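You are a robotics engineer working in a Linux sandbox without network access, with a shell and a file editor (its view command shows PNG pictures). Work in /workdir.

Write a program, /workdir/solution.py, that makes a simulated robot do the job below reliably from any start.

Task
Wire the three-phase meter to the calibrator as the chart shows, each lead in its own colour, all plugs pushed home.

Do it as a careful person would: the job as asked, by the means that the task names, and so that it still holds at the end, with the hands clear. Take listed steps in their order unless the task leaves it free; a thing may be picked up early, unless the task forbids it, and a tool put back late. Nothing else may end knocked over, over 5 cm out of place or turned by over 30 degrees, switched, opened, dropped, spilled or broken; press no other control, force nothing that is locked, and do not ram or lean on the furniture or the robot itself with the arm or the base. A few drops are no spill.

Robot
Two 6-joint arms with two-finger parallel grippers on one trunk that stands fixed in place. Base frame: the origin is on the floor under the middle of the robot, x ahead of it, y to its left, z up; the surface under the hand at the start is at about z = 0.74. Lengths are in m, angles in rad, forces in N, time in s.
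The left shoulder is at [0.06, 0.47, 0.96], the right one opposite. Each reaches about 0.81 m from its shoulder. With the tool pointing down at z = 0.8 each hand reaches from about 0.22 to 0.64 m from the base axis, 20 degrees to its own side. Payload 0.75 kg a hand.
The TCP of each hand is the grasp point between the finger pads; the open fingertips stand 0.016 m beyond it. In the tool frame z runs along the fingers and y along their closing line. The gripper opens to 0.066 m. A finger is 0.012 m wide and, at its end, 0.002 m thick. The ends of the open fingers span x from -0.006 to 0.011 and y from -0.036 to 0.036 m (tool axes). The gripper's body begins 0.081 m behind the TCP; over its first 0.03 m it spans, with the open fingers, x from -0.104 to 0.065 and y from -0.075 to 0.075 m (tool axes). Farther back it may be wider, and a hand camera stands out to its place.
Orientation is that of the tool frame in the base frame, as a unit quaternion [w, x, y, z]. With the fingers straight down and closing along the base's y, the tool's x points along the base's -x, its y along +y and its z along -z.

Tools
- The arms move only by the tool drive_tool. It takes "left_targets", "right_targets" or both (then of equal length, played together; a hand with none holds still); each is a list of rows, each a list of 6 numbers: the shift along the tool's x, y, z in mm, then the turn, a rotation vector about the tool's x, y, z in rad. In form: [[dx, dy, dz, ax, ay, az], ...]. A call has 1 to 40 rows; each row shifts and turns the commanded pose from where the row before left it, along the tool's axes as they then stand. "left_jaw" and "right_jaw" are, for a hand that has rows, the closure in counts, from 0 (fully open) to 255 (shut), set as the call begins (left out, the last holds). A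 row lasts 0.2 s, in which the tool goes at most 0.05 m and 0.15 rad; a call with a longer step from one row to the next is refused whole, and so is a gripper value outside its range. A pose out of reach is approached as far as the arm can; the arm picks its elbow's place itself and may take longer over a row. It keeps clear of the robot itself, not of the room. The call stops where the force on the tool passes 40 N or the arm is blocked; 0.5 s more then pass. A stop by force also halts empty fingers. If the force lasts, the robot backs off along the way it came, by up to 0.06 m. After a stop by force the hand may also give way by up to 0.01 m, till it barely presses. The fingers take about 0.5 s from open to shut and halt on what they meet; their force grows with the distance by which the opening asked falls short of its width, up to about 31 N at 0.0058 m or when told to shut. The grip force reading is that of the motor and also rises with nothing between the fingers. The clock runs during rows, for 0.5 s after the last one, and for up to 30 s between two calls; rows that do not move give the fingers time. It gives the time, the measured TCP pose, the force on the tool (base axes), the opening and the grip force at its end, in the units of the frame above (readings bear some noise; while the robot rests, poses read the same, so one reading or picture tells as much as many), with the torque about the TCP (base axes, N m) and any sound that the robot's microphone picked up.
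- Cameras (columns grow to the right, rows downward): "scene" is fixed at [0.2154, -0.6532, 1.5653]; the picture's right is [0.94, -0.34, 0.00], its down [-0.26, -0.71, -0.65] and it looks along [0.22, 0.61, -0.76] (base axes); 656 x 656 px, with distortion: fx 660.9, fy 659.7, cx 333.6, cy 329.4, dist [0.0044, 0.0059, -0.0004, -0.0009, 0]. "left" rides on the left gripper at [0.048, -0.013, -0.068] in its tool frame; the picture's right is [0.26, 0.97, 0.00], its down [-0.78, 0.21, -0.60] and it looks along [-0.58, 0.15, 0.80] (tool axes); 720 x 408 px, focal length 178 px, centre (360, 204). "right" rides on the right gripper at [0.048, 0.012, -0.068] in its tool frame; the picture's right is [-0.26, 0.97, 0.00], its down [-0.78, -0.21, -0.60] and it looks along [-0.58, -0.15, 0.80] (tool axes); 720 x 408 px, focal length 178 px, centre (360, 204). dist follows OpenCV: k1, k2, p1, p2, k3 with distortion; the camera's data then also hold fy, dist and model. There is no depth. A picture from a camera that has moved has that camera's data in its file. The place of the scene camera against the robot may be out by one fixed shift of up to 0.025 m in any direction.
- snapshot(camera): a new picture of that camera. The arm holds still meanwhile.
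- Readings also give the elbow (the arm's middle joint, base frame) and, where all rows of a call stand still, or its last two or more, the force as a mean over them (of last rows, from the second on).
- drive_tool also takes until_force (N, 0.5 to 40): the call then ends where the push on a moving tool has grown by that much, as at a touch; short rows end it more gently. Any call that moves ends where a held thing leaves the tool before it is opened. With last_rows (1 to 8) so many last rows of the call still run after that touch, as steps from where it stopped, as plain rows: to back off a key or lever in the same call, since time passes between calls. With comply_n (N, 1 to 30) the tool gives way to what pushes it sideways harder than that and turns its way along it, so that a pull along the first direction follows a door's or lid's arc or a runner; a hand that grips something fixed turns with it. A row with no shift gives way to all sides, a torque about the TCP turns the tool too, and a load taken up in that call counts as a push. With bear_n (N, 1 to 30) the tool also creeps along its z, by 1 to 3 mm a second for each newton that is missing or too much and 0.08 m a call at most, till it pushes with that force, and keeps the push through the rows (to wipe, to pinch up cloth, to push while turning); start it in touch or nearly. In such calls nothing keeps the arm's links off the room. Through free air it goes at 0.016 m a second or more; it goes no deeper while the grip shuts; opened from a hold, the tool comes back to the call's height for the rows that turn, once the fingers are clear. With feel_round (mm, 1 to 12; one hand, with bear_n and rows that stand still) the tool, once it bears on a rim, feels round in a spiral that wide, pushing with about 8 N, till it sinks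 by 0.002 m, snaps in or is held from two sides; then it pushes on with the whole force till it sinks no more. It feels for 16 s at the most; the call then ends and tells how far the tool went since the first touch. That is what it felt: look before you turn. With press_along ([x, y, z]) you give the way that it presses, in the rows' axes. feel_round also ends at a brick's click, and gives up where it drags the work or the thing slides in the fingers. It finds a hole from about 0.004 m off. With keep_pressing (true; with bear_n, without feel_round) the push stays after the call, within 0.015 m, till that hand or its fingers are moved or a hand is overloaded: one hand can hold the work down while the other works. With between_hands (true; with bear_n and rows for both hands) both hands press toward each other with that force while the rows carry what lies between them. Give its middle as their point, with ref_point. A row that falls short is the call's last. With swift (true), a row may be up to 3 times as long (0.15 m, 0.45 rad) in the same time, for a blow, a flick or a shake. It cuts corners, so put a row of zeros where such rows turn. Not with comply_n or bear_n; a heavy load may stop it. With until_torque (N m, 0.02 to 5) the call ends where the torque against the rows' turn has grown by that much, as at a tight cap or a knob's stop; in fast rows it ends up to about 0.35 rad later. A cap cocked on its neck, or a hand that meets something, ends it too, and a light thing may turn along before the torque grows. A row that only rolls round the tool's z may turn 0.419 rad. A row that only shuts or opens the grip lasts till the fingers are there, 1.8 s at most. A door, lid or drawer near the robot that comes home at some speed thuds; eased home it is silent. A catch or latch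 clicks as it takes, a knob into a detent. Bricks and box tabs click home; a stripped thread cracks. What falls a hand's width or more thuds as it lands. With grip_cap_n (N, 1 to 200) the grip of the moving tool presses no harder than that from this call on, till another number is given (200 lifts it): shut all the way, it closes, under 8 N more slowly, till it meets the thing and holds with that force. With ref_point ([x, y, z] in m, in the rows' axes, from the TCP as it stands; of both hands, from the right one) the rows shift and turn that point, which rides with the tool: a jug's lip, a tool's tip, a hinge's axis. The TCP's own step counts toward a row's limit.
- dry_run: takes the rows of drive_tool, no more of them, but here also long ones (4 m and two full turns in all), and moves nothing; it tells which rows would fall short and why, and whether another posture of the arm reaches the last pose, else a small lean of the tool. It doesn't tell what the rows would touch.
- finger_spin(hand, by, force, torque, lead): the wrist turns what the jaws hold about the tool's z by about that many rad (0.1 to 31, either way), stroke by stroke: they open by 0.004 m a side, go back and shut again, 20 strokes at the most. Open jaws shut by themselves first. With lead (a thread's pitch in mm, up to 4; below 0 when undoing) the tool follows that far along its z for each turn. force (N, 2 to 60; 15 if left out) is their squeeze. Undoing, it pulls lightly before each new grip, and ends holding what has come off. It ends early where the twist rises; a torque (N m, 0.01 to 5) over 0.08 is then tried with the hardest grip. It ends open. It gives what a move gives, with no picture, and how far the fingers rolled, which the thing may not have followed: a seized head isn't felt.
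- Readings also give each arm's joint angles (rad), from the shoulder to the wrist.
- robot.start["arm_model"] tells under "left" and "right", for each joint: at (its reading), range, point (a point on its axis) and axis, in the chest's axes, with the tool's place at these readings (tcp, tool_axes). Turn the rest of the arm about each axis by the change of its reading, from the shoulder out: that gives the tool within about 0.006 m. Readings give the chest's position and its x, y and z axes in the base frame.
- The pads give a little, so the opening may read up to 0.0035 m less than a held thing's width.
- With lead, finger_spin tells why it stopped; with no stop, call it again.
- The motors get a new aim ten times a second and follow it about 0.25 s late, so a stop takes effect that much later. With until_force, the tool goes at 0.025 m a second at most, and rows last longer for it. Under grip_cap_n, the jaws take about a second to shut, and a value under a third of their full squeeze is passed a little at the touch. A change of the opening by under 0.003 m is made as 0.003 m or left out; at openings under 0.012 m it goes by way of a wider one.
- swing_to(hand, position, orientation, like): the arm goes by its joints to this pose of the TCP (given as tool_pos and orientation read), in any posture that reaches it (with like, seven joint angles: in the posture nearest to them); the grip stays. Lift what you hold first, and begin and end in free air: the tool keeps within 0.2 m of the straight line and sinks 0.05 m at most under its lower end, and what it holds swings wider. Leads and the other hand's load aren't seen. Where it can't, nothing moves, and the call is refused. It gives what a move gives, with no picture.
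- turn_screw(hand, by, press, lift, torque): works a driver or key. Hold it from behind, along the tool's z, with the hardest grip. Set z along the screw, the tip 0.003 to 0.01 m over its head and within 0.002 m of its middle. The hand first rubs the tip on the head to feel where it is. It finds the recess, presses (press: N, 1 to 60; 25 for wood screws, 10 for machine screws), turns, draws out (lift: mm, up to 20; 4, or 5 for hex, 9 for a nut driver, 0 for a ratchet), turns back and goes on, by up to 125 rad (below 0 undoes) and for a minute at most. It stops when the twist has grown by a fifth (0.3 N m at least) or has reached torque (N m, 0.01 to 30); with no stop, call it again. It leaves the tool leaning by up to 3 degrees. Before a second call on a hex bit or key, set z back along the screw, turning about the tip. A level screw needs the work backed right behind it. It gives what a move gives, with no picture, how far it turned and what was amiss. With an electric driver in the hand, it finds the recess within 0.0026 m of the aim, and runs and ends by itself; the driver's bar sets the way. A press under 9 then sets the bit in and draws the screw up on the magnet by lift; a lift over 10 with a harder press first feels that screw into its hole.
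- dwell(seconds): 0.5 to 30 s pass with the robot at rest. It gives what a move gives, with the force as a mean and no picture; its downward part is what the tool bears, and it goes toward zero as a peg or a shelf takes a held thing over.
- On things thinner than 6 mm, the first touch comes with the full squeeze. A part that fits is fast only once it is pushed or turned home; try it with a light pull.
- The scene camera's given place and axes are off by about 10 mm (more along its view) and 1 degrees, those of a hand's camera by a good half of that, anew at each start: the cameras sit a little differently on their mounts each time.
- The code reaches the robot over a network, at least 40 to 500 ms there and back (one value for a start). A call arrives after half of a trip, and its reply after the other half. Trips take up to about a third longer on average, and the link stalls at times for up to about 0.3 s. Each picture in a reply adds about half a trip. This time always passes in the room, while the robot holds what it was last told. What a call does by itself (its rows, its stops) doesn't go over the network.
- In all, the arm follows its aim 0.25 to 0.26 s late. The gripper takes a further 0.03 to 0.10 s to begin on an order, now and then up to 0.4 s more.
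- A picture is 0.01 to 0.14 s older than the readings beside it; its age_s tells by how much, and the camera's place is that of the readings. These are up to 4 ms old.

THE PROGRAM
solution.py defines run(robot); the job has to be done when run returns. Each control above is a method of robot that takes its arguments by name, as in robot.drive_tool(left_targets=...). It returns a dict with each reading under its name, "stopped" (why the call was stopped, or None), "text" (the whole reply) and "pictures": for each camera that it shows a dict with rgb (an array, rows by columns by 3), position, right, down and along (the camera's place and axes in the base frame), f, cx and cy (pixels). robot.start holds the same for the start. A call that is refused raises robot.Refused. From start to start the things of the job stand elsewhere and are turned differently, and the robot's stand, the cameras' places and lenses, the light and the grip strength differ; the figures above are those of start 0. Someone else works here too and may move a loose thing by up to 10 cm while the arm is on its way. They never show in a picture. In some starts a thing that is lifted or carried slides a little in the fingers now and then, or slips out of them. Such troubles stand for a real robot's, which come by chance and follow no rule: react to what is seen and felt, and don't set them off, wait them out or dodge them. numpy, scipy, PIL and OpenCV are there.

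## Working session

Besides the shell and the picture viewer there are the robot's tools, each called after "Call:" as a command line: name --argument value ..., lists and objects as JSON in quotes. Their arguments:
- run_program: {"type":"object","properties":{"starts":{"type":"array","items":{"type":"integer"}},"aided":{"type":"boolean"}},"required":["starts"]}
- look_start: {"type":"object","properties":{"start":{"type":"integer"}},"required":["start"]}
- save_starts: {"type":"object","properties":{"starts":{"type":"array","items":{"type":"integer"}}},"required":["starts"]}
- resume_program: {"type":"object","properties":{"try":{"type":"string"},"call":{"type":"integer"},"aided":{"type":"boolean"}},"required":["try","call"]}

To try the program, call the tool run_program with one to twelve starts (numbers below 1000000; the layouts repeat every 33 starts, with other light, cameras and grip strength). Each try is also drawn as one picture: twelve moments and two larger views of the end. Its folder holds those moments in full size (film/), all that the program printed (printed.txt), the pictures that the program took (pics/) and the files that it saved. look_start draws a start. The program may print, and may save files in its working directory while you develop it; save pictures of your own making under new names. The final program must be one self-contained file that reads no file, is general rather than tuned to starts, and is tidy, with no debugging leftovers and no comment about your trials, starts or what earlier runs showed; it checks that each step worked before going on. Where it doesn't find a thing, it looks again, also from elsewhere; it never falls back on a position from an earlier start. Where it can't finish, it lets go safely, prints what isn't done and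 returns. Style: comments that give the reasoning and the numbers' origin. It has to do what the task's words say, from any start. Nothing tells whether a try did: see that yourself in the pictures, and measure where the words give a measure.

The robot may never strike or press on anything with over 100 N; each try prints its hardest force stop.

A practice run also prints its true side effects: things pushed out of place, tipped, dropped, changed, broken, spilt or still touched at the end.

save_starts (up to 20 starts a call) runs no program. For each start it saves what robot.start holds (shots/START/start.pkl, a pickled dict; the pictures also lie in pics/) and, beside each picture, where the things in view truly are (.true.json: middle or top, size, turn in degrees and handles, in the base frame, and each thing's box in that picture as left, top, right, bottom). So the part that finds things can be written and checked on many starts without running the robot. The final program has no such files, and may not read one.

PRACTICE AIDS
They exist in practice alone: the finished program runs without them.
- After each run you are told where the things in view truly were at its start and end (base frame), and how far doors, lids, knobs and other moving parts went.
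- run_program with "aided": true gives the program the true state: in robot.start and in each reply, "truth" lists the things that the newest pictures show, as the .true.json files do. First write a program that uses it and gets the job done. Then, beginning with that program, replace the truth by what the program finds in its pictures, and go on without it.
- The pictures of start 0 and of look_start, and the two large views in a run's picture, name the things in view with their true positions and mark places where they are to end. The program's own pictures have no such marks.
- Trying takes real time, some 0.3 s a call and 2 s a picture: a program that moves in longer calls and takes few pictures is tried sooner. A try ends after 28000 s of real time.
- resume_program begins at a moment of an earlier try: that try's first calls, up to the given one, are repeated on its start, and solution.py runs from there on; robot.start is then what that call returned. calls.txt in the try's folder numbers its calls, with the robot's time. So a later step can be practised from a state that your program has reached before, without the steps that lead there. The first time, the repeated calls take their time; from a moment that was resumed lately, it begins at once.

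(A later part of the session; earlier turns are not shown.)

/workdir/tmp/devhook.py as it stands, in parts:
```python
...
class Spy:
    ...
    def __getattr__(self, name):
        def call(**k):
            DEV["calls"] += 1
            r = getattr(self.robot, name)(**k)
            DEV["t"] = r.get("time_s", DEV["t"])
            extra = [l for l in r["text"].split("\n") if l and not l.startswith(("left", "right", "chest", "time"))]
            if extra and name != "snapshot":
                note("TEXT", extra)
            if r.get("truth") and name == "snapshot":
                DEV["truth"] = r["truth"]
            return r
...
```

View /workdir/runs/015_start0/film.png

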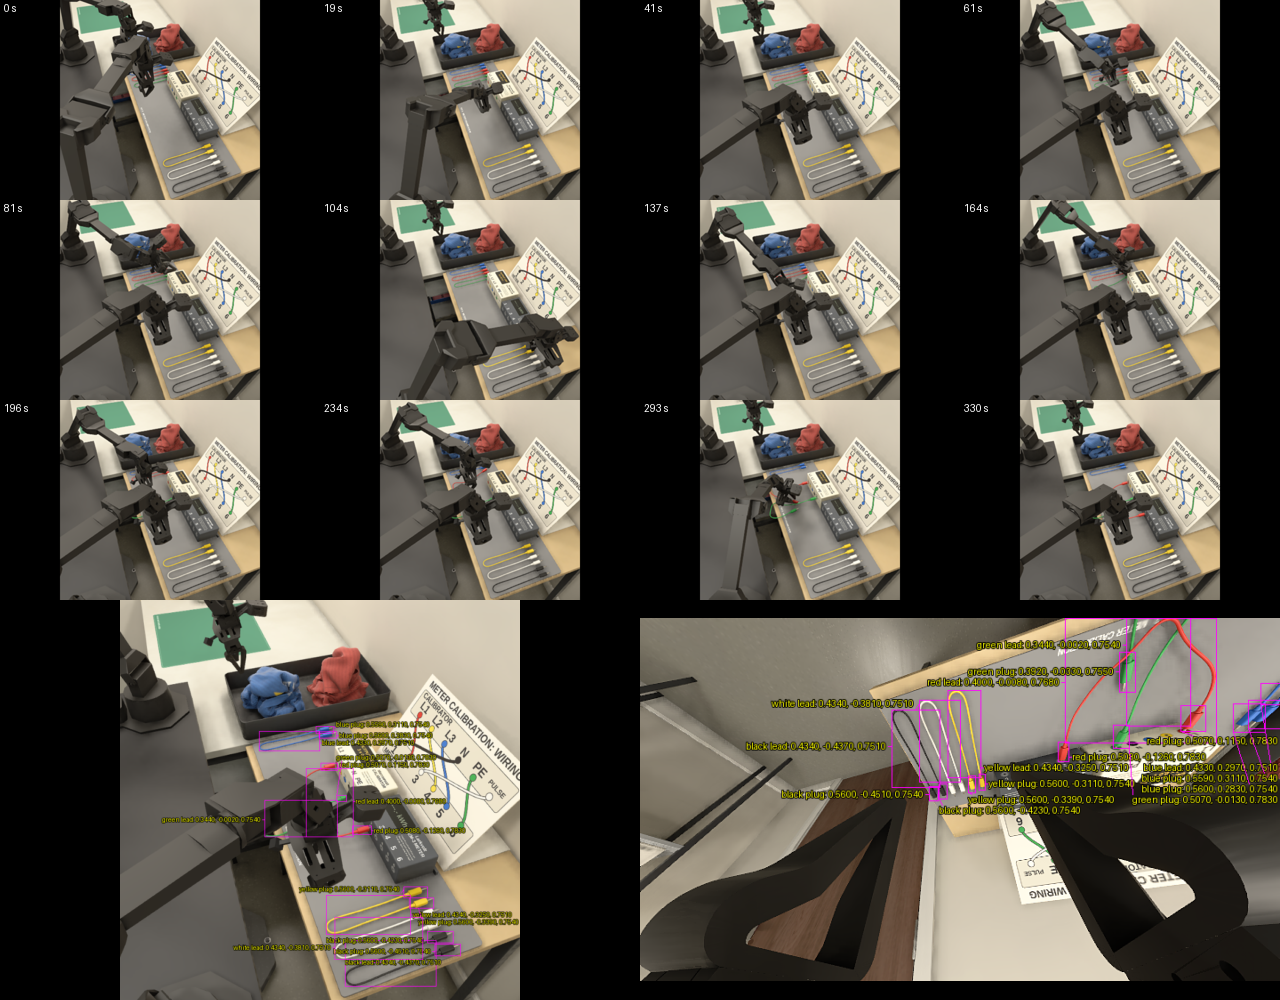

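```bash
cd /workdir && sed -i 's/("left", "right", "chest", "time")/("left", "right", "chest", "time", "stops so")/' tmp/devhook.py; for s in 1 3 5; do echo == $s; grep -v "stops so far: [0-9]'\]$" runs/015_start$s/note.txt | grep -v "chart\|checkpoint\|glide <-3\|glide <-2[3-5]" | cut -c1-170 | sed 's/np.float64//g'; done
```

```text
== 1
1 2s TEXT ['head pan, tilt: [0.052, 0.7]']
2 5s TEXT ['head pan, tilt: [0.052, 0.7]']
4 7s TEXT ['head pan, tilt: [0.052, 0.7]']
6 10s TEXT ['head pan, tilt: [0.052, 0.7]']
8 13s TEXT ['head pan, tilt: [0.052, 0.7]']
10 17s TEXT ['head pan, tilt: [0.052, 0.7]']
12 20s TEXT ['head pan, tilt: [0.052, 0.7]']
14 24s TEXT ['head pan, tilt: [0.052, 0.7]']
16 27s TEXT ['head pan, tilt: [0.052, 0.7]']
18 30s TEXT ['head pan, tilt: [0.052, 0.7]']
20 34s TEXT ['head pan, tilt: [0.052, 0.7]']
22 37s TEXT ['head pan, tilt: [0.052, 0.7]']
23 37s calibrated right 64 [0.15 0.69] [  2.68 -12.12  -1.18  49.05  68.43  -8.08   0.04   0.38  -0.08   0.9    0.13   1.58   3.51  -1.98   0.38  10.24   6.81  11.53]
24 42s TEXT ['head pan, tilt: [0.052, 0.7]']
25 46s TEXT ['head pan, tilt: [0.052, 0.7]']
27 48s TEXT ['head pan, tilt: [0.052, 0.7]']
29 51s TEXT ['head pan, tilt: [0.052, 0.7]']
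31 54s TEXT ['head pan, tilt: [0.052, 0.7]']
33 58s TEXT ['head pan, tilt: [0.052, 0.7]']
35 62s TEXT ['head pan, tilt: [0.052, 0.7]']
37 65s TEXT ['head pan, tilt: [0.052, 0.7]']
39 68s TEXT ['head pan, tilt: [0.052, 0.7]']
41 72s TEXT ['head pan, tilt: [0.052, 0.7]']
43 75s TEXT ['head pan, tilt: [0.052, 0.7]']
45 79s TEXT ['head pan, tilt: [0.052, 0.7]']
47 82s TEXT ['head pan, tilt: [0.052, 0.7]']
48 82s calibrated left 67 [0.07 0.22] [ 11.78   4.25   2.37 -18.82  -7.88  72.72  -2.4    1.13   4.     0.36  -0.02  -0.8    0.13  -1.69  -5.76   2.9    2.52  -9.7 ]
49 88s TEXT ['head pan, tilt: [0.052, 0.7]']
51 90s TEXT ['head pan, tilt: [0.052, 0.7]']
53 94s TEXT ['head pan, tilt: [0.052, 0.7]']
55 100s TEXT ['head pan, tilt: [0.052, 0.7]']
57 106s TEXT ['head pan, tilt: [0.052, 0.7]']
58 109s TEXT ['head pan, tilt: [0.052, 0.7]']
60 114s TEXT ['head pan, tilt: [0.052, 0.7]']
61 114s order ['green', 'red', 'blue', 'black', 'yellow', 'white'] [2, 2, 2, 2, 2, 3]
62 120s TEXT ['head pan, tilt: [0.052, 0.7]']
63 123s TEXT ['head pan, tilt: [0.052, 0.7]']
64 123s found green <553.4 248.3 756.2 | 1.3 1.0 0.6> <553.2 220.0 756.4 | -1.3 0.2 -0.4>
64 123s step green 1 [(1, np.True_, (0.1929373202900951)), (1, np.False_, (0.4583246369589229))] left
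65 128s TEXT ['head pan, tilt: [0.052, 0.7]']
66 128s spot <369.5 0.0 756.4 | 0.0 0.0 -30.0> 7.771 0
67 134s TEXT ['head pan, tilt: [0.052, 0.7]']
68 135s TEXT ['head pan, tilt: [0.052, 0.7]']
69 135s close green <552.1 219.5 756.3 | 0.3 2.1 -0.5> <-1.1 -0.5 -0.1 | 1.6 1.9 -0.2>
70 138s TEXT ['head pan, tilt: [0.052, 0.7]']
71 140s TEXT ['head pan, tilt: [0.052, 0.7]']
72 141s TEXT ['head pan, tilt: [0.052, 0.7]']
73 142s TEXT ['head pan, tilt: [0.052, 0.7]']
74 143s TEXT ['head pan, tilt: [0.052, 0.7]']
74 143s down [ 0.01 -0.9   0.52] [-3.3  1.5  1.4] tilt/roll [-13.69 -12.  ] 10.08
75 145s TEXT ['head pan, tilt: [0.052, 0.7]']
75 145s shut 0.012 <1.6 0.0 15.4 | -0.0 -163.7 -0.0>
76 147s TEXT ['head pan, tilt: [0.052, 0.7]']
77 153s TEXT ['head pan, tilt: [0.052, 0.7]']
78 153s in hand green <2.7 0.2 -1.2 | 0.7 -1.2 -0.5> 0.9091 0.0119
79 155s TEXT ['head pan, tilt: [0.052, 0.7]']
80 157s TEXT ['head pan, tilt: [0.052, 0.7]']
80 157s laid green <372.1 -0.8 758.7 | 0.1 -0.3 -30.0> [-1.7  0.5  0.9]
81 158s TEXT ['head pan, tilt: [0.052, 0.7]']
82 160s TEXT ['head pan, tilt: [0.052, 0.7]']
83 164s TEXT ['head pan, tilt: [0.052, 0.7]']
85 168s TEXT ['head pan, tilt: [0.052, 0.7]']
86 168s found green <549.1 245.9 756.4 | 0.6 0.2 27.4> <376.3 -4.7 756.1 | 4.3 -1.5 -57.6>
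86 168s step green 0 [(1, np.False_, (0.13634069567901377)), (2, np.False_, (0.455421244952939))] left
86 168s TROUBLE no hand can take the green plug where it lies
87 174s TEXT ['head pan, tilt: [0.052, 0.7]']
88 174s found red <553.5 304.2 756.4 | -1.9 0.3 -0.2> <553.2 276.2 756.4 | 1.7 0.4 -0.3>
88 174s step red 1 [(2, np.True_, (0.126145422469983)), (1, np.False_, (0.3868141215715523))] left
88 174s TROUBLE no hand can take the red plug where it lies
89 179s TEXT ['head pan, tilt: [0.052, 0.7]']
91 184s TEXT ['head pan, tilt: [0.052, 0.7]']
== 3
1 3s TEXT ['head pan, tilt: [-0.134, 0.789]']
2 6s TEXT ['head pan, tilt: [-0.134, 0.789]']
4 7s TEXT ['head pan, tilt: [-0.134, 0.789]']
6 11s TEXT ['head pan, tilt: [-0.134, 0.789]']
8 14s TEXT ['head pan, tilt: [-0.134, 0.789]']
10 18s TEXT ['head pan, tilt: [-0.134, 0.789]']
12 21s TEXT ['head pan, tilt: [-0.134, 0.789]']
14 24s TEXT ['head pan, tilt: [-0.134, 0.789]']
16 27s TEXT ['head pan, tilt: [-0.134, 0.789]']
18 30s TEXT ['head pan, tilt: [-0.134, 0.789]']
20 33s TEXT ['head pan, tilt: [-0.134, 0.789]']
22 37s TEXT ['head pan, tilt: [-0.134, 0.789]']
24 40s TEXT ['head pan, tilt: [-0.134, 0.789]']
25 40s calibrated right 71 [0.1  0.25] [  0.65   4.93  -6.28 -49.78   7.5   -1.38   0.     0.09  -0.13  -0.1    0.32  -0.71  -3.06  -6.9   -6.63  -2.34   1.59   1.2 ]
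26 45s TEXT ['head pan, tilt: [-0.134, 0.789]']
27 48s TEXT ['head pan, tilt: [-0.134, 0.789]']
29 50s TEXT ['head pan, tilt: [-0.134, 0.789]']
31 54s TEXT ['head pan, tilt: [-0.134, 0.789]']
33 57s TEXT ['head pan, tilt: [-0.134, 0.789]']
35 61s TEXT ['head pan, tilt: [-0.134, 0.789]']
37 64s TEXT ['head pan, tilt: [-0.134, 0.789]']
39 68s TEXT ['head pan, tilt: [-0.134, 0.789]']
41 70s TEXT ['head pan, tilt: [-0.134, 0.789]']
43 74s TEXT ['head pan, tilt: [-0.134, 0.789]']
45 77s TEXT ['head pan, tilt: [-0.134, 0.789]']
47 80s TEXT ['head pan, tilt: [-0.134, 0.789]']
49 84s TEXT ['head pan, tilt: [-0.134, 0.789]']
50 84s calibrated left 35 [0.05 0.15] [-1.06 -1.53  0.98 17.15 -9.62 -1.2   0.8   0.26  0.73 -0.08 -0.39  1.17  3.1   1.33 -3.77 -6.34  1.01  4.57]
51 88s TEXT ['head pan, tilt: [-0.134, 0.789]']
53 91s TEXT ['head pan, tilt: [-0.134, 0.789]']
55 94s TEXT ['head pan, tilt: [-0.134, 0.789]']
57 100s TEXT ['head pan, tilt: [-0.134, 0.789]']
59 106s TEXT ['head pan, tilt: [-0.134, 0.789]']
60 109s TEXT ['head pan, tilt: [-0.134, 0.789]']
62 114s TEXT ['head pan, tilt: [-0.134, 0.789]']
63 114s order ['green', 'red', 'blue', 'yellow', 'white', 'black'] [2, 2, 2, 2, 2, 2]
64 120s TEXT ['head pan, tilt: [-0.134, 0.789]']
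65 123s TEXT ['head pan, tilt: [-0.134, 0.789]']
66 123s found green <558.8 146.1 755.0 | 0.8 1.2 0.2> <559.1 117.9 755.2 | 0.6 0.7 -0.2>
66 123s step green 1 [(2, np.True_, (0.19289610600894405)), (1, np.False_, (0.45790308834650156))] left
67 128s TEXT ['head pan, tilt: [-0.134, 0.789]']
68 128s spot <355.3 -20.0 755.3 | 0.0 0.0 -30.0> 0.75 0
69 133s TEXT ['head pan, tilt: [-0.134, 0.789]']
70 134s TEXT ['head pan, tilt: [-0.134, 0.789]']
71 134s close green <558.7 117.7 755.1 | -2.1 0.6 -0.6> <-0.4 -0.2 -0.1 | -2.7 -0.1 -0.5>
72 136s TEXT ['head pan, tilt: [-0.134, 0.789]']
73 138s TEXT ['head pan, tilt: [-0.134, 0.789]']
74 139s TEXT ['head pan, tilt: [-0.134, 0.789]']
75 140s TEXT ['head pan, tilt: [-0.134, 0.789]']
75 140s down [ 0.42 -0.01  0.85] [-2.4  2.4  0.7] tilt/roll [-13.69 -12.  ] 10.2
76 142s TEXT ['head pan, tilt: [-0.134, 0.789]']
76 142s shut 0.012 <1.5 0.0 14.7 | -0.0 -165.0 -0.0>
77 143s TEXT ['head pan, tilt: [-0.134, 0.789]']
78 148s TEXT ['head pan, tilt: [-0.134, 0.789]']
79 148s in hand green <2.1 0.2 -0.6 | 0.7 -4.0 0.1> 0.9861 0.012
80 151s TEXT ['head pan, tilt: [-0.134, 0.789]']
81 152s TEXT ['head pan, tilt: [-0.134, 0.789]']
81 152s laid green <355.0 -22.6 756.2 | 0.1 -0.0 -30.0> [-2.6  4.8  1.5]
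82 154s TEXT ['head pan, tilt: [-0.134, 0.789]']
83 156s TEXT ['head pan, tilt: [-0.134, 0.789]']
84 160s TEXT ['head pan, tilt: [-0.134, 0.789]']
86 163s TEXT ['head pan, tilt: [-0.134, 0.789]']
87 163s found green <557.7 145.4 755.1 | -1.1 0.1 19.8> <356.2 -27.7 755.0 | 6.8 -2.2 -44.5>
87 163s step green 0 [(0, np.False_, (0.15977308035532992)), (2, np.False_, (0.45706410408369286))] left
88 168s TEXT ['head pan, tilt: [-0.134, 0.789]']
89 170s TEXT ['head pan, tilt: [-0.134, 0.789]']
90 170s close green <557.8 145.6 754.7 | -1.3 0.0 20.0> <0.2 0.2 -0.4 | -0.2 -0.1 0.2>
91 172s TEXT ['head pan, tilt: [-0.134, 0.789]']
92 174s TEXT ['head pan, tilt: [-0.134, 0.789]']
93 175s TEXT ['head pan, tilt: [-0.134, 0.789]']
94 176s TEXT ['head pan, tilt: [-0.134, 0.789]']
94 176s down [-0.3  -0.13 -0.18] [-2.6  3.   1.3] tilt/roll [-29.28 -12.  ] 18.42
95 178s TEXT ['head pan, tilt: [-0.134, 0.789]']
95 178s shut 0.0122 <3.0 0.0 18.4 | -0.0 -149.7 -0.0>
96 180s TEXT ['head pan, tilt: [-0.134, 0.789]']
97 185s TEXT ['head pan, tilt: [-0.134, 0.789]']
98 185s in hand green <2.4 0.4 -0.5 | 0.9 -1.3 -0.1> 0.9365 0.0122
99 187s TEXT ['head pan, tilt: [-0.134, 0.789]']
100 188s TEXT ['head pan, tilt: [-0.134, 0.789]']
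101 190s TEXT ['head pan, tilt: [-0.134, 0.789]']
102 191s TEXT ['head pan, tilt: [-0.134, 0.789]']
102 191s glide <-26.1 -0.2 -0.0 | -23.7 -0.2 0.1> [-4.   3.7  1. ]
103 192s TEXT ['head pan, tilt: [-0.134, 0.789]']
103 192s glide <-20.6 0.3 -0.4 | -24.1 0.3 0.0> [-3.1  5.   1.1]
104 194s TEXT ['head pan, tilt: [-0.134, 0.789]']
104 194s enter <-7.6 -1.3 -1.0 | -24.0 0.5 0.1> [-7.27  6.49  1.19] tilt/roll [-26.09 -24.93] 10.36
105 197s TEXT ['head pan, tilt: [-0.134, 0.789]']
105 197s push <-2.1 -1.0 -0.6 | -23.9 0.7 0.3> [-14.95   5.58  -1.25] [20.8  -0.05  0.  ]
106 199s TEXT ['head pan, tilt: [-0.134, 0.789]']
106 199s push <-1.1 -1.2 -0.9 | -24.0 0.6 0.4> [-20.81   5.95  -0.75] [29.64  4.37 -1.  ]
107 201s TEXT ['head pan, tilt: [-0.134, 0.789]', 'stops so far: 1', 'stopped in row 5 (left hand): the arm was blocked; the commanded pose is now the measured one']
107 201s TROUBLE the left arm was stopped: stopped in row 5 (left hand): the arm was blocked; the commanded pose is now the measured one
109 204s found red <559.3 202.1 755.0 | -0.6 0.8 0.1> <558.7 174.0 755.2 | -1.7 -0.4 -0.2>
109 204s step red 1 [(2, np.True_, (0.12604079039733143)), (1, np.False_, (0.3865875820758526))] left
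111 210s spot <425.3 -30.0 755.3 | 0.0 0.0 -30.0> 8.262 0.0006115
114 216s close red <558.9 174.2 754.8 | 1.8 0.8 0.3> <0.1 0.2 -0.3 | 3.5 1.1 0.6>
118 223s down [ 0.55 -0.62  0.06] [-3.6  2.7  0.6] tilt/roll [-22.   0.] 0.4469
119 224s shut 0.012 <1.5 -0.0 13.4 | -0.0 -157.3 -0.0>
122 231s in hand red <2.3 0.1 -0.9 | 0.2 -1.9 -0.7> 0.9143 0.012
124 235s laid red <426.8 -30.6 756.9 | -0.0 -0.5 -29.9> [-0.4  0.2  1.1]
130 246s found red <557.9 201.2 755.1 | -1.0 -0.1 18.2> <427.8 -30.9 755.0 | 3.3 -0.9 -46.1>
130 246s step red 0 [(0, np.False_, (0.12683115844457493)), (2, np.False_, (0.38548857496999445))] left
133 252s close red <557.6 201.0 754.8 | 2.5 0.6 18.6> <-0.3 -0.0 -0.3 | 3.5 0.1 0.5>
137 258s down [-0.1  -1.01 -0.51] [-3.   1.5  0.4] tilt/roll [-22.   0.] 0
138 260s shut 0.012 <1.4 0.0 14.3 | -0.0 -157.8 -0.0>
141 266s in hand red <2.0 0.2 -1.1 | 0.5 -1.0 -0.3> 0.9857 0.012
144 271s glide <-29.8 1.6 -0.9 | 0.1 0.4 0.0> [-3.1  2.7 -0.1]
146 274s glide <-20.4 -0.9 -0.4 | 0.0 0.0 -0.1> [-3.1  3.6  0.7]
147 276s enter <-7.8 -0.7 -1.0 | 0.2 0.4 0.1> [-7.57  5.44  0.87] tilt/roll [-21.2   -0.51] 0.153
148 279s push <-0.9 -0.5 -1.1 | 0.1 0.8 0.2> [-15.82   6.36  -3.51] [20.8  -0.05  0.  ]
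149 281s push <0.8 -0.6 -1.3 | -0.2 0.6 0.4> [-16.66   1.05  -1.49] [28.94  4.99 -2.81]
150 283s push <4.6 -0.3 -1.3 | -0.7 0.2 0.2> [-18.75   1.19  -2.05] [36.42  5.79 -4.  ]
151 285s push <4.8 -0.3 -1.3 | -0.7 0.2 0.2> [-20.19  -1.28  -1.33] [42.22  6.69 -5.64]
152 287s relaxed <4.6 -0.1 -1.2 | -0.6 0.3 0.3> [-2.37  2.02 -1.24]
156 292s seated red 0 <4.5 0.2 0.1 | 5.0 -2.1 0.2> 0.8209
158 295s found red <428.8 -32.2 755.0 | 3.7 -0.7 -41.9>
158 295s step red 1 [(0, False, (0.24207677864235383))] right
162 306s close red <428.1 -32.6 754.9 | 0.0 1.2 -42.7> <-0.2 -0.7 -0.1 | -4.0 0.4 -0.8>
166 312s down [ 0.28 -0.82  0.89] [-2.  -3.7  0. ] tilt/roll [-21.87   6.  ] 1.8
167 313s shut 0.012 <1.1 -0.0 13.9 | -0.0 -157.0 -0.0>
170 319s in hand red <2.3 -0.5 0.5 | -0.1 -1.2 0.4> 0.9464 0.012
175 326s glide <-19.6 0.5 -0.1 | -0.2 0.1 0.0> [-2.7 -1.7 -0.2]
176 329s enter <-8.0 -0.4 -0.5 | -0.0 0.2 -0.4> [-6.91 -3.17  1.11] tilt/roll [-21.88   0.14] 0.04218
177 332s push <-0.0 -0.0 0.2 | 0.2 0.6 -0.5> [-17.3   -5.68  -3.63] [20.8  -0.05  0.  ]
178 334s push <0.5 0.1 -0.1 | 0.2 0.6 -0.5> [-19.07  -2.37  -1.78] [27.76 -4.65 -2.9 ]
179 336s push <4.8 -0.1 0.8 | 0.5 0.0 -0.6> [-18.07  -0.48  -3.02] [33.3  -6.6  -4.33]
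180 338s push <5.0 -0.2 0.7 | 0.5 0.1 -0.6> [-23.77  -1.72  -1.  ] [39.65 -7.04 -6.74]
181 340s relaxed <4.0 -0.0 -0.2 | 0.4 0.2 -0.7> [ 0.71  0.87 -4.7 ]
185 345s seated red 1 <1.8 0.3 0.2 | 19.6 -0.9 -0.5> 0.8308
== 5
1 2s TEXT ['head pan, tilt: [0.075, 0.908]']
2 5s TEXT ['head pan, tilt: [0.075, 0.908]']
4 6s TEXT ['head pan, tilt: [0.075, 0.908]']
6 10s TEXT ['head pan, tilt: [0.075, 0.908]']
8 13s TEXT ['head pan, tilt: [0.075, 0.908]']
10 16s TEXT ['head pan, tilt: [0.075, 0.908]']
12 20s TEXT ['head pan, tilt: [0.075, 0.908]']
14 23s TEXT ['head pan, tilt: [0.075, 0.908]']
16 26s TEXT ['head pan, tilt: [0.075, 0.908]']
18 29s TEXT ['head pan, tilt: [0.075, 0.908]']
20 31s TEXT ['head pan, tilt: [0.075, 0.908]']
22 35s TEXT ['head pan, tilt: [0.075, 0.908]']
24 38s TEXT ['head pan, tilt: [0.075, 0.908]']
25 38s calibrated right 68 [0.09 0.27] [ -0.12  -5.13   3.66 -19.22 -15.28  31.92   0.05   0.02   0.02  -0.25   0.03  -0.62  -7.26  -5.24   5.55   4.2    2.77   9.69]
26 43s TEXT ['head pan, tilt: [0.075, 0.908]']
27 46s TEXT ['head pan, tilt: [0.075, 0.908]']
29 48s TEXT ['head pan, tilt: [0.075, 0.908]']
31 51s TEXT ['head pan, tilt: [0.075, 0.908]']
33 54s TEXT ['head pan, tilt: [0.075, 0.908]']
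35 58s TEXT ['head pan, tilt: [0.075, 0.908]']
37 62s TEXT ['head pan, tilt: [0.075, 0.908]']
39 65s TEXT ['head pan, tilt: [0.075, 0.908]']
41 68s TEXT ['head pan, tilt: [0.075, 0.908]']
43 71s TEXT ['head pan, tilt: [0.075, 0.908]']
45 74s TEXT ['head pan, tilt: [0.075, 0.908]']
47 78s TEXT ['head pan, tilt: [0.075, 0.908]']
49 81s TEXT ['head pan, tilt: [0.075, 0.908]']
50 81s calibrated left 66 [0.08 0.26] [ -9.58  -5.85  -0.57  22.47  12.06 -36.2    1.17   0.48  -0.09   0.12  -0.51   1.73  -0.13   0.16   9.75  -9.85  19.36  -3.65]
51 86s TEXT ['head pan, tilt: [0.075, 0.908]']
53 88s TEXT ['head pan, tilt: [0.075, 0.908]']
55 93s TEXT ['head pan, tilt: [0.075, 0.908]']
57 98s TEXT ['head pan, tilt: [0.075, 0.908]']
59 104s TEXT ['head pan, tilt: [0.075, 0.908]']
60 107s TEXT ['head pan, tilt: [0.075, 0.908]']
62 111s TEXT ['head pan, tilt: [0.075, 0.908]']
63 111s order ['green', 'red', 'blue', 'black', 'yellow', 'white'] [2, 2, 2, 2, 2, 3]
64 117s TEXT ['head pan, tilt: [0.075, 0.908]']
65 120s TEXT ['head pan, tilt: [0.075, 0.908]']
66 120s found green <557.5 299.5 756.8 | -0.3 -0.4 0.2> <557.7 271.4 756.7 | 0.9 0.5 -0.2>
66 120s step green 1 [(2, np.True_, (0.19322410328510475)), (1, np.False_, (0.45834951373648214))] left
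67 126s TEXT ['head pan, tilt: [0.075, 0.908]']
68 126s spot <405.9 30.0 756.8 | 0.0 0.0 0.0> 13.6 0
69 136s TEXT ['head pan, tilt: [0.075, 0.908]']
70 138s TEXT ['head pan, tilt: [0.075, 0.908]']
71 138s close green <557.5 271.1 756.9 | -0.3 -0.0 -0.1> <-0.2 -0.2 0.2 | -1.2 -0.5 0.1>
72 140s TEXT ['head pan, tilt: [0.075, 0.908]']
73 141s TEXT ['head pan, tilt: [0.075, 0.908]']
74 142s TEXT ['head pan, tilt: [0.075, 0.908]']
75 143s TEXT ['head pan, tilt: [0.075, 0.908]']
76 145s TEXT ['head pan, tilt: [0.075, 0.908]']
76 145s down [-1.29  0.46 -0.82] [-2.9  1.3  1.4] tilt/roll [-13.69 -12.  ] 9.805
77 146s TEXT ['head pan, tilt: [0.075, 0.908]']
77 146s shut 0.012 <2.7 0.0 16.1 | -0.0 -165.7 -0.0>
78 148s TEXT ['head pan, tilt: [0.075, 0.908]']
79 154s TEXT ['head pan, tilt: [0.075, 0.908]']
80 154s in hand green <2.0 0.4 -1.1 | 1.2 -2.8 -0.1> 1 0.012
81 156s TEXT ['head pan, tilt: [0.075, 0.908]']
82 157s TEXT ['head pan, tilt: [0.075, 0.908]']
82 157s laid green <408.1 28.0 758.9 | -0.4 -0.5 -0.3> [-1.  -0.7  0.7]
83 159s TEXT ['head pan, tilt: [0.075, 0.908]']
84 161s TEXT ['head pan, tilt: [0.075, 0.908]']
85 164s TEXT ['head pan, tilt: [0.075, 0.908]']
87 168s TEXT ['head pan, tilt: [0.075, 0.908]']
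88 168s found green <533.1 278.3 756.7 | -4.2 -0.3 40.4> <417.6 21.7 756.3 | 5.0 -1.2 -32.1>
88 168s step green 0 [(0, np.False_, (0.1160401061068384)), (2, np.False_, (0.43524356682794646))] left
89 174s TEXT ['head pan, tilt: [0.075, 0.908]']
90 175s TEXT ['head pan, tilt: [0.075, 0.908]']
91 175s close green <533.0 278.1 756.2 | -1.6 0.1 41.0> <-0.2 -0.1 -0.5 | 2.5 -0.6 0.6>
92 178s TEXT ['head pan, tilt: [0.075, 0.908]']
93 179s TEXT ['head pan, tilt: [0.075, 0.908]']
94 180s TEXT ['head pan, tilt: [0.075, 0.908]']
95 181s TEXT ['head pan, tilt: [0.075, 0.908]']
95 181s down [ 0.26  0.59 -0.15] [-2.4  0.9  1.5] tilt/roll [-13.69 -12.  ] 17.31
96 183s TEXT ['head pan, tilt: [0.075, 0.908]']
96 183s shut 0.0119 <1.4 0.0 16.0 | -0.0 -165.4 -0.0>
97 185s TEXT ['head pan, tilt: [0.075, 0.908]']
98 189s TEXT ['head pan, tilt: [0.075, 0.908]']
99 189s in hand green <2.0 0.2 -0.3 | 0.7 -6.1 -0.1> 0.988 0.0118
100 192s TEXT ['head pan, tilt: [0.075, 0.908]']
101 193s TEXT ['head pan, tilt: [0.075, 0.908]']
102 194s TEXT ['head pan, tilt: [0.075, 0.908]']
102 194s glide <-29.8 0.1 -1.1 | -0.0 0.1 0.1> [-4.5  3.1  0. ]
103 195s TEXT ['head pan, tilt: [0.075, 0.908]']
104 196s TEXT ['head pan, tilt: [0.075, 0.908]']
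104 196s glide <-20.5 0.1 -0.3 | -0.0 0.1 -0.0> [-3.7  3.5  0.8]
105 198s TEXT ['head pan, tilt: [0.075, 0.908]']
105 198s enter <-8.3 -0.0 -0.6 | 0.1 0.4 0.0> [-8.74  5.93  1.03] tilt/roll [-8.44 -0.7 ] 5.128
106 201s TEXT ['head pan, tilt: [0.075, 0.908]']
106 201s push <-2.7 -0.2 -0.6 | 0.2 1.1 0.1> [-21.81   9.94  -1.98] [20.8   0.09  0.  ]
107 203s TEXT ['head pan, tilt: [0.075, 0.908]']
107 203s push <-2.5 -0.1 -0.7 | 0.2 1.1 0.2> [-18.88   2.54   2.94] [24.15  8.13 -1.58]
108 205s TEXT ['head pan, tilt: [0.075, 0.908]']
108 205s push <-2.3 -0.1 -0.6 | 0.2 1.1 0.1> [-23.69   3.89  -1.25] [29.85 10.26  0.77]
109 207s TEXT ['head pan, tilt: [0.075, 0.908]']
109 207s push <-2.1 -0.3 -0.5 | 0.1 1.1 0.2> [-19.37  -1.62   1.04] [31.7  13.46 -0.23]
110 209s TEXT ['head pan, tilt: [0.075, 0.908]']
110 209s relaxed <-2.4 -0.7 -0.5 | 0.1 1.2 0.2> [-0.85  0.03  1.7 ]
111 211s TEXT ['head pan, tilt: [0.075, 0.908]']
112 213s TEXT ['head pan, tilt: [0.075, 0.908]']
113 214s TEXT ['head pan, tilt: [0.075, 0.908]']
114 214s seated green 0 <-3.7 -0.3 -0.1 | 3.3 -0.6 0.2> 0.9101
115 217s TEXT ['head pan, tilt: [0.075, 0.908]']
116 217s found green <419.4 21.4 756.5 | 5.3 -1.4 -30.5>
116 217s step green 1 [(0, False, (0.24207603393258526))] right
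117 222s TEXT ['head pan, tilt: [0.075, 0.908]']
118 226s TEXT ['head pan, tilt: [0.075, 0.908]']
119 228s TEXT ['head pan, tilt: [0.075, 0.908]']
120 228s close green <420.5 20.9 755.8 | 4.2 0.6 -30.4> <1.2 0.0 -0.6 | -1.5 1.6 0.0>
121 230s TEXT ['head pan, tilt: [0.075, 0.908]']
122 231s TEXT ['head pan, tilt: [0.075, 0.908]']
123 232s TEXT ['head pan, tilt: [0.075, 0.908]']
124 233s TEXT ['head pan, tilt: [0.075, 0.908]']
124 233s down [0.87 0.99 0.39] [-3.4 -5.2  1.2] tilt/roll [-21.5  12. ] 4.778
125 235s TEXT ['head pan, tilt: [0.075, 0.908]']
125 235s shut 0.0119 <0.6 -0.0 16.7 | -0.0 -156.3 -0.0>
126 236s TEXT ['head pan, tilt: [0.075, 0.908]']
127 240s TEXT ['head pan, tilt: [0.075, 0.908]']
128 240s in hand green <2.7 -0.3 -0.6 | -0.1 -5.7 -0.9> 0.963 0.0119
129 242s TEXT ['head pan, tilt: [0.075, 0.908]']
130 244s TEXT ['head pan, tilt: [0.075, 0.908]']
131 245s TEXT ['head pan, tilt: [0.075, 0.908]']
132 246s TEXT ['head pan, tilt: [0.075, 0.908]']
133 247s TEXT ['head pan, tilt: [0.075, 0.908]']
133 247s glide <-20.4 -0.5 -0.4 | 0.1 0.1 -0.0> [-2.7 -1.7  0.6]
134 249s TEXT ['head pan, tilt: [0.075, 0.908]']
134 249s enter <-7.3 -0.0 -1.4 | -0.0 0.4 -0.2> [-5.69 -3.23 -0.38] tilt/roll [-17.99   0.17] 0.05078
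135 252s TEXT ['head pan, tilt: [0.075, 0.908]']
135 252s push <0.1 0.3 0.0 | -0.0 0.5 -0.4> [-19.59  -6.92  -2.69] [20.8   0.07  0.  ]
136 254s TEXT ['head pan, tilt: [0.075, 0.908]']
136 254s push <0.9 0.1 0.2 | 0.2 0.7 -0.6> [-18.31  -2.41  -0.79] [25.93 -5.4  -2.15]
137 256s TEXT ['head pan, tilt: [0.075, 0.908]']
137 256s push <1.2 0.2 0.1 | 0.4 0.7 -0.6> [-22.91  -3.19  -0.83] [32.08 -7.26 -2.78]
138 258s TEXT ['head pan, tilt: [0.075, 0.908]']
138 258s push <1.4 0.4 -0.2 | 0.4 0.7 -0.6> [-22.44  -0.86   0.2 ] [34.55 -9.74 -3.45]
139 260s TEXT ['head pan, tilt: [0.075, 0.908]']
139 260s relaxed <0.8 -0.3 -0.4 | 0.1 0.8 -0.6> [-2.22 -1.63 -4.32]
140 262s TEXT ['head pan, tilt: [0.075, 0.908]']
141 264s TEXT ['head pan, tilt: [0.075, 0.908]']
142 266s TEXT ['head pan, tilt: [0.075, 0.908]']
143 266s seated green 1 <-2.5 0.1 0.1 | -1.9 -0.9 -0.4> 0.64
144 270s TEXT ['head pan, tilt: [0.075, 0.908]']
145 273s TEXT ['head pan, tilt: [0.075, 0.908]']
146 273s found red <557.5 356.0 756.6 | 2.4 0.6 0.7> <557.6 327.7 756.6 | 0.2 -0.1 0.2>
146 273s step red 1 [(2, np.True_, (0.12667954976964474)), (2, np.False_, (0.3875542239347708))] left
147 278s TEXT ['head pan, tilt: [0.075, 0.908]']
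148 279s TEXT ['head pan, tilt: [0.075, 0.908]']
149 279s close red <557.8 327.6 756.2 | 2.7 0.1 0.4> <0.2 -0.1 -0.4 | 2.6 0.2 0.3>
150 282s TEXT ['head pan, tilt: [0.075, 0.908]']
151 283s TEXT ['head pan, tilt: [0.075, 0.908]']
152 284s TEXT ['head pan, tilt: [0.075, 0.908]']
153 285s TEXT ['head pan, tilt: [0.075, 0.908]']
153 285s down [-1.11  0.78 -0.22] [-2.4  0.5  1.3] tilt/roll [-22.   0.] 12.33
154 287s TEXT ['head pan, tilt: [0.075, 0.908]']
154 287s shut 0.0118 <2.2 -0.0 13.8 | -0.0 -157.6 -0.0>
155 289s TEXT ['head pan, tilt: [0.075, 0.908]']
156 296s TEXT ['head pan, tilt: [0.075, 0.908]']
157 296s in hand red <1.3 0.1 -0.4 | 0.4 -2.1 -0.5> 1 0.0118
158 298s TEXT ['head pan, tilt: [0.075, 0.908]']
159 299s TEXT ['head pan, tilt: [0.075, 0.908]']
160 300s TEXT ['head pan, tilt: [0.075, 0.908]']
161 301s TEXT ['head pan, tilt: [0.075, 0.908]']
162 302s TEXT ['head pan, tilt: [0.075, 0.908]']
162 302s glide <-21.2 -0.8 -0.4 | -24.0 -0.1 -0.1> [-3.8  4.4  0.4]
163 305s TEXT ['head pan, tilt: [0.075, 0.908]']
163 305s enter <-7.1 -0.4 0.2 | -23.8 0.4 -0.3> [-9.81  8.84  3.  ] tilt/roll [-18.23 -24.4 ] 7.321
164 308s TEXT ['head pan, tilt: [0.075, 0.908]']
164 308s push <-1.6 -0.4 0.3 | -23.6 0.8 -0.2> [-20.07  11.47   0.85] [20.8   0.07  0.  ]
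165 309s TEXT ['head pan, tilt: [0.075, 0.908]']
165 309s push <-1.4 -0.5 0.3 | -23.8 0.9 0.3> [-20.73   3.91   1.5 ] [25.54  9.31  0.68]
166 311s TEXT ['head pan, tilt: [0.075, 0.908]']
166 311s push <-1.2 -0.4 0.3 | -23.7 0.9 0.0> [-23.92   4.76  -0.22] [29.76 12.51  1.88]
167 313s TEXT ['head pan, tilt: [0.075, 0.908]', 'stops so far: 1', 'stopped in row 5 (left hand): the arm was blocked; the commanded pose is now the measured one']
167 313s TROUBLE the left arm was stopped: stopped in row 5 (left hand): the arm was blocked; the commanded pose is now the measured one
```

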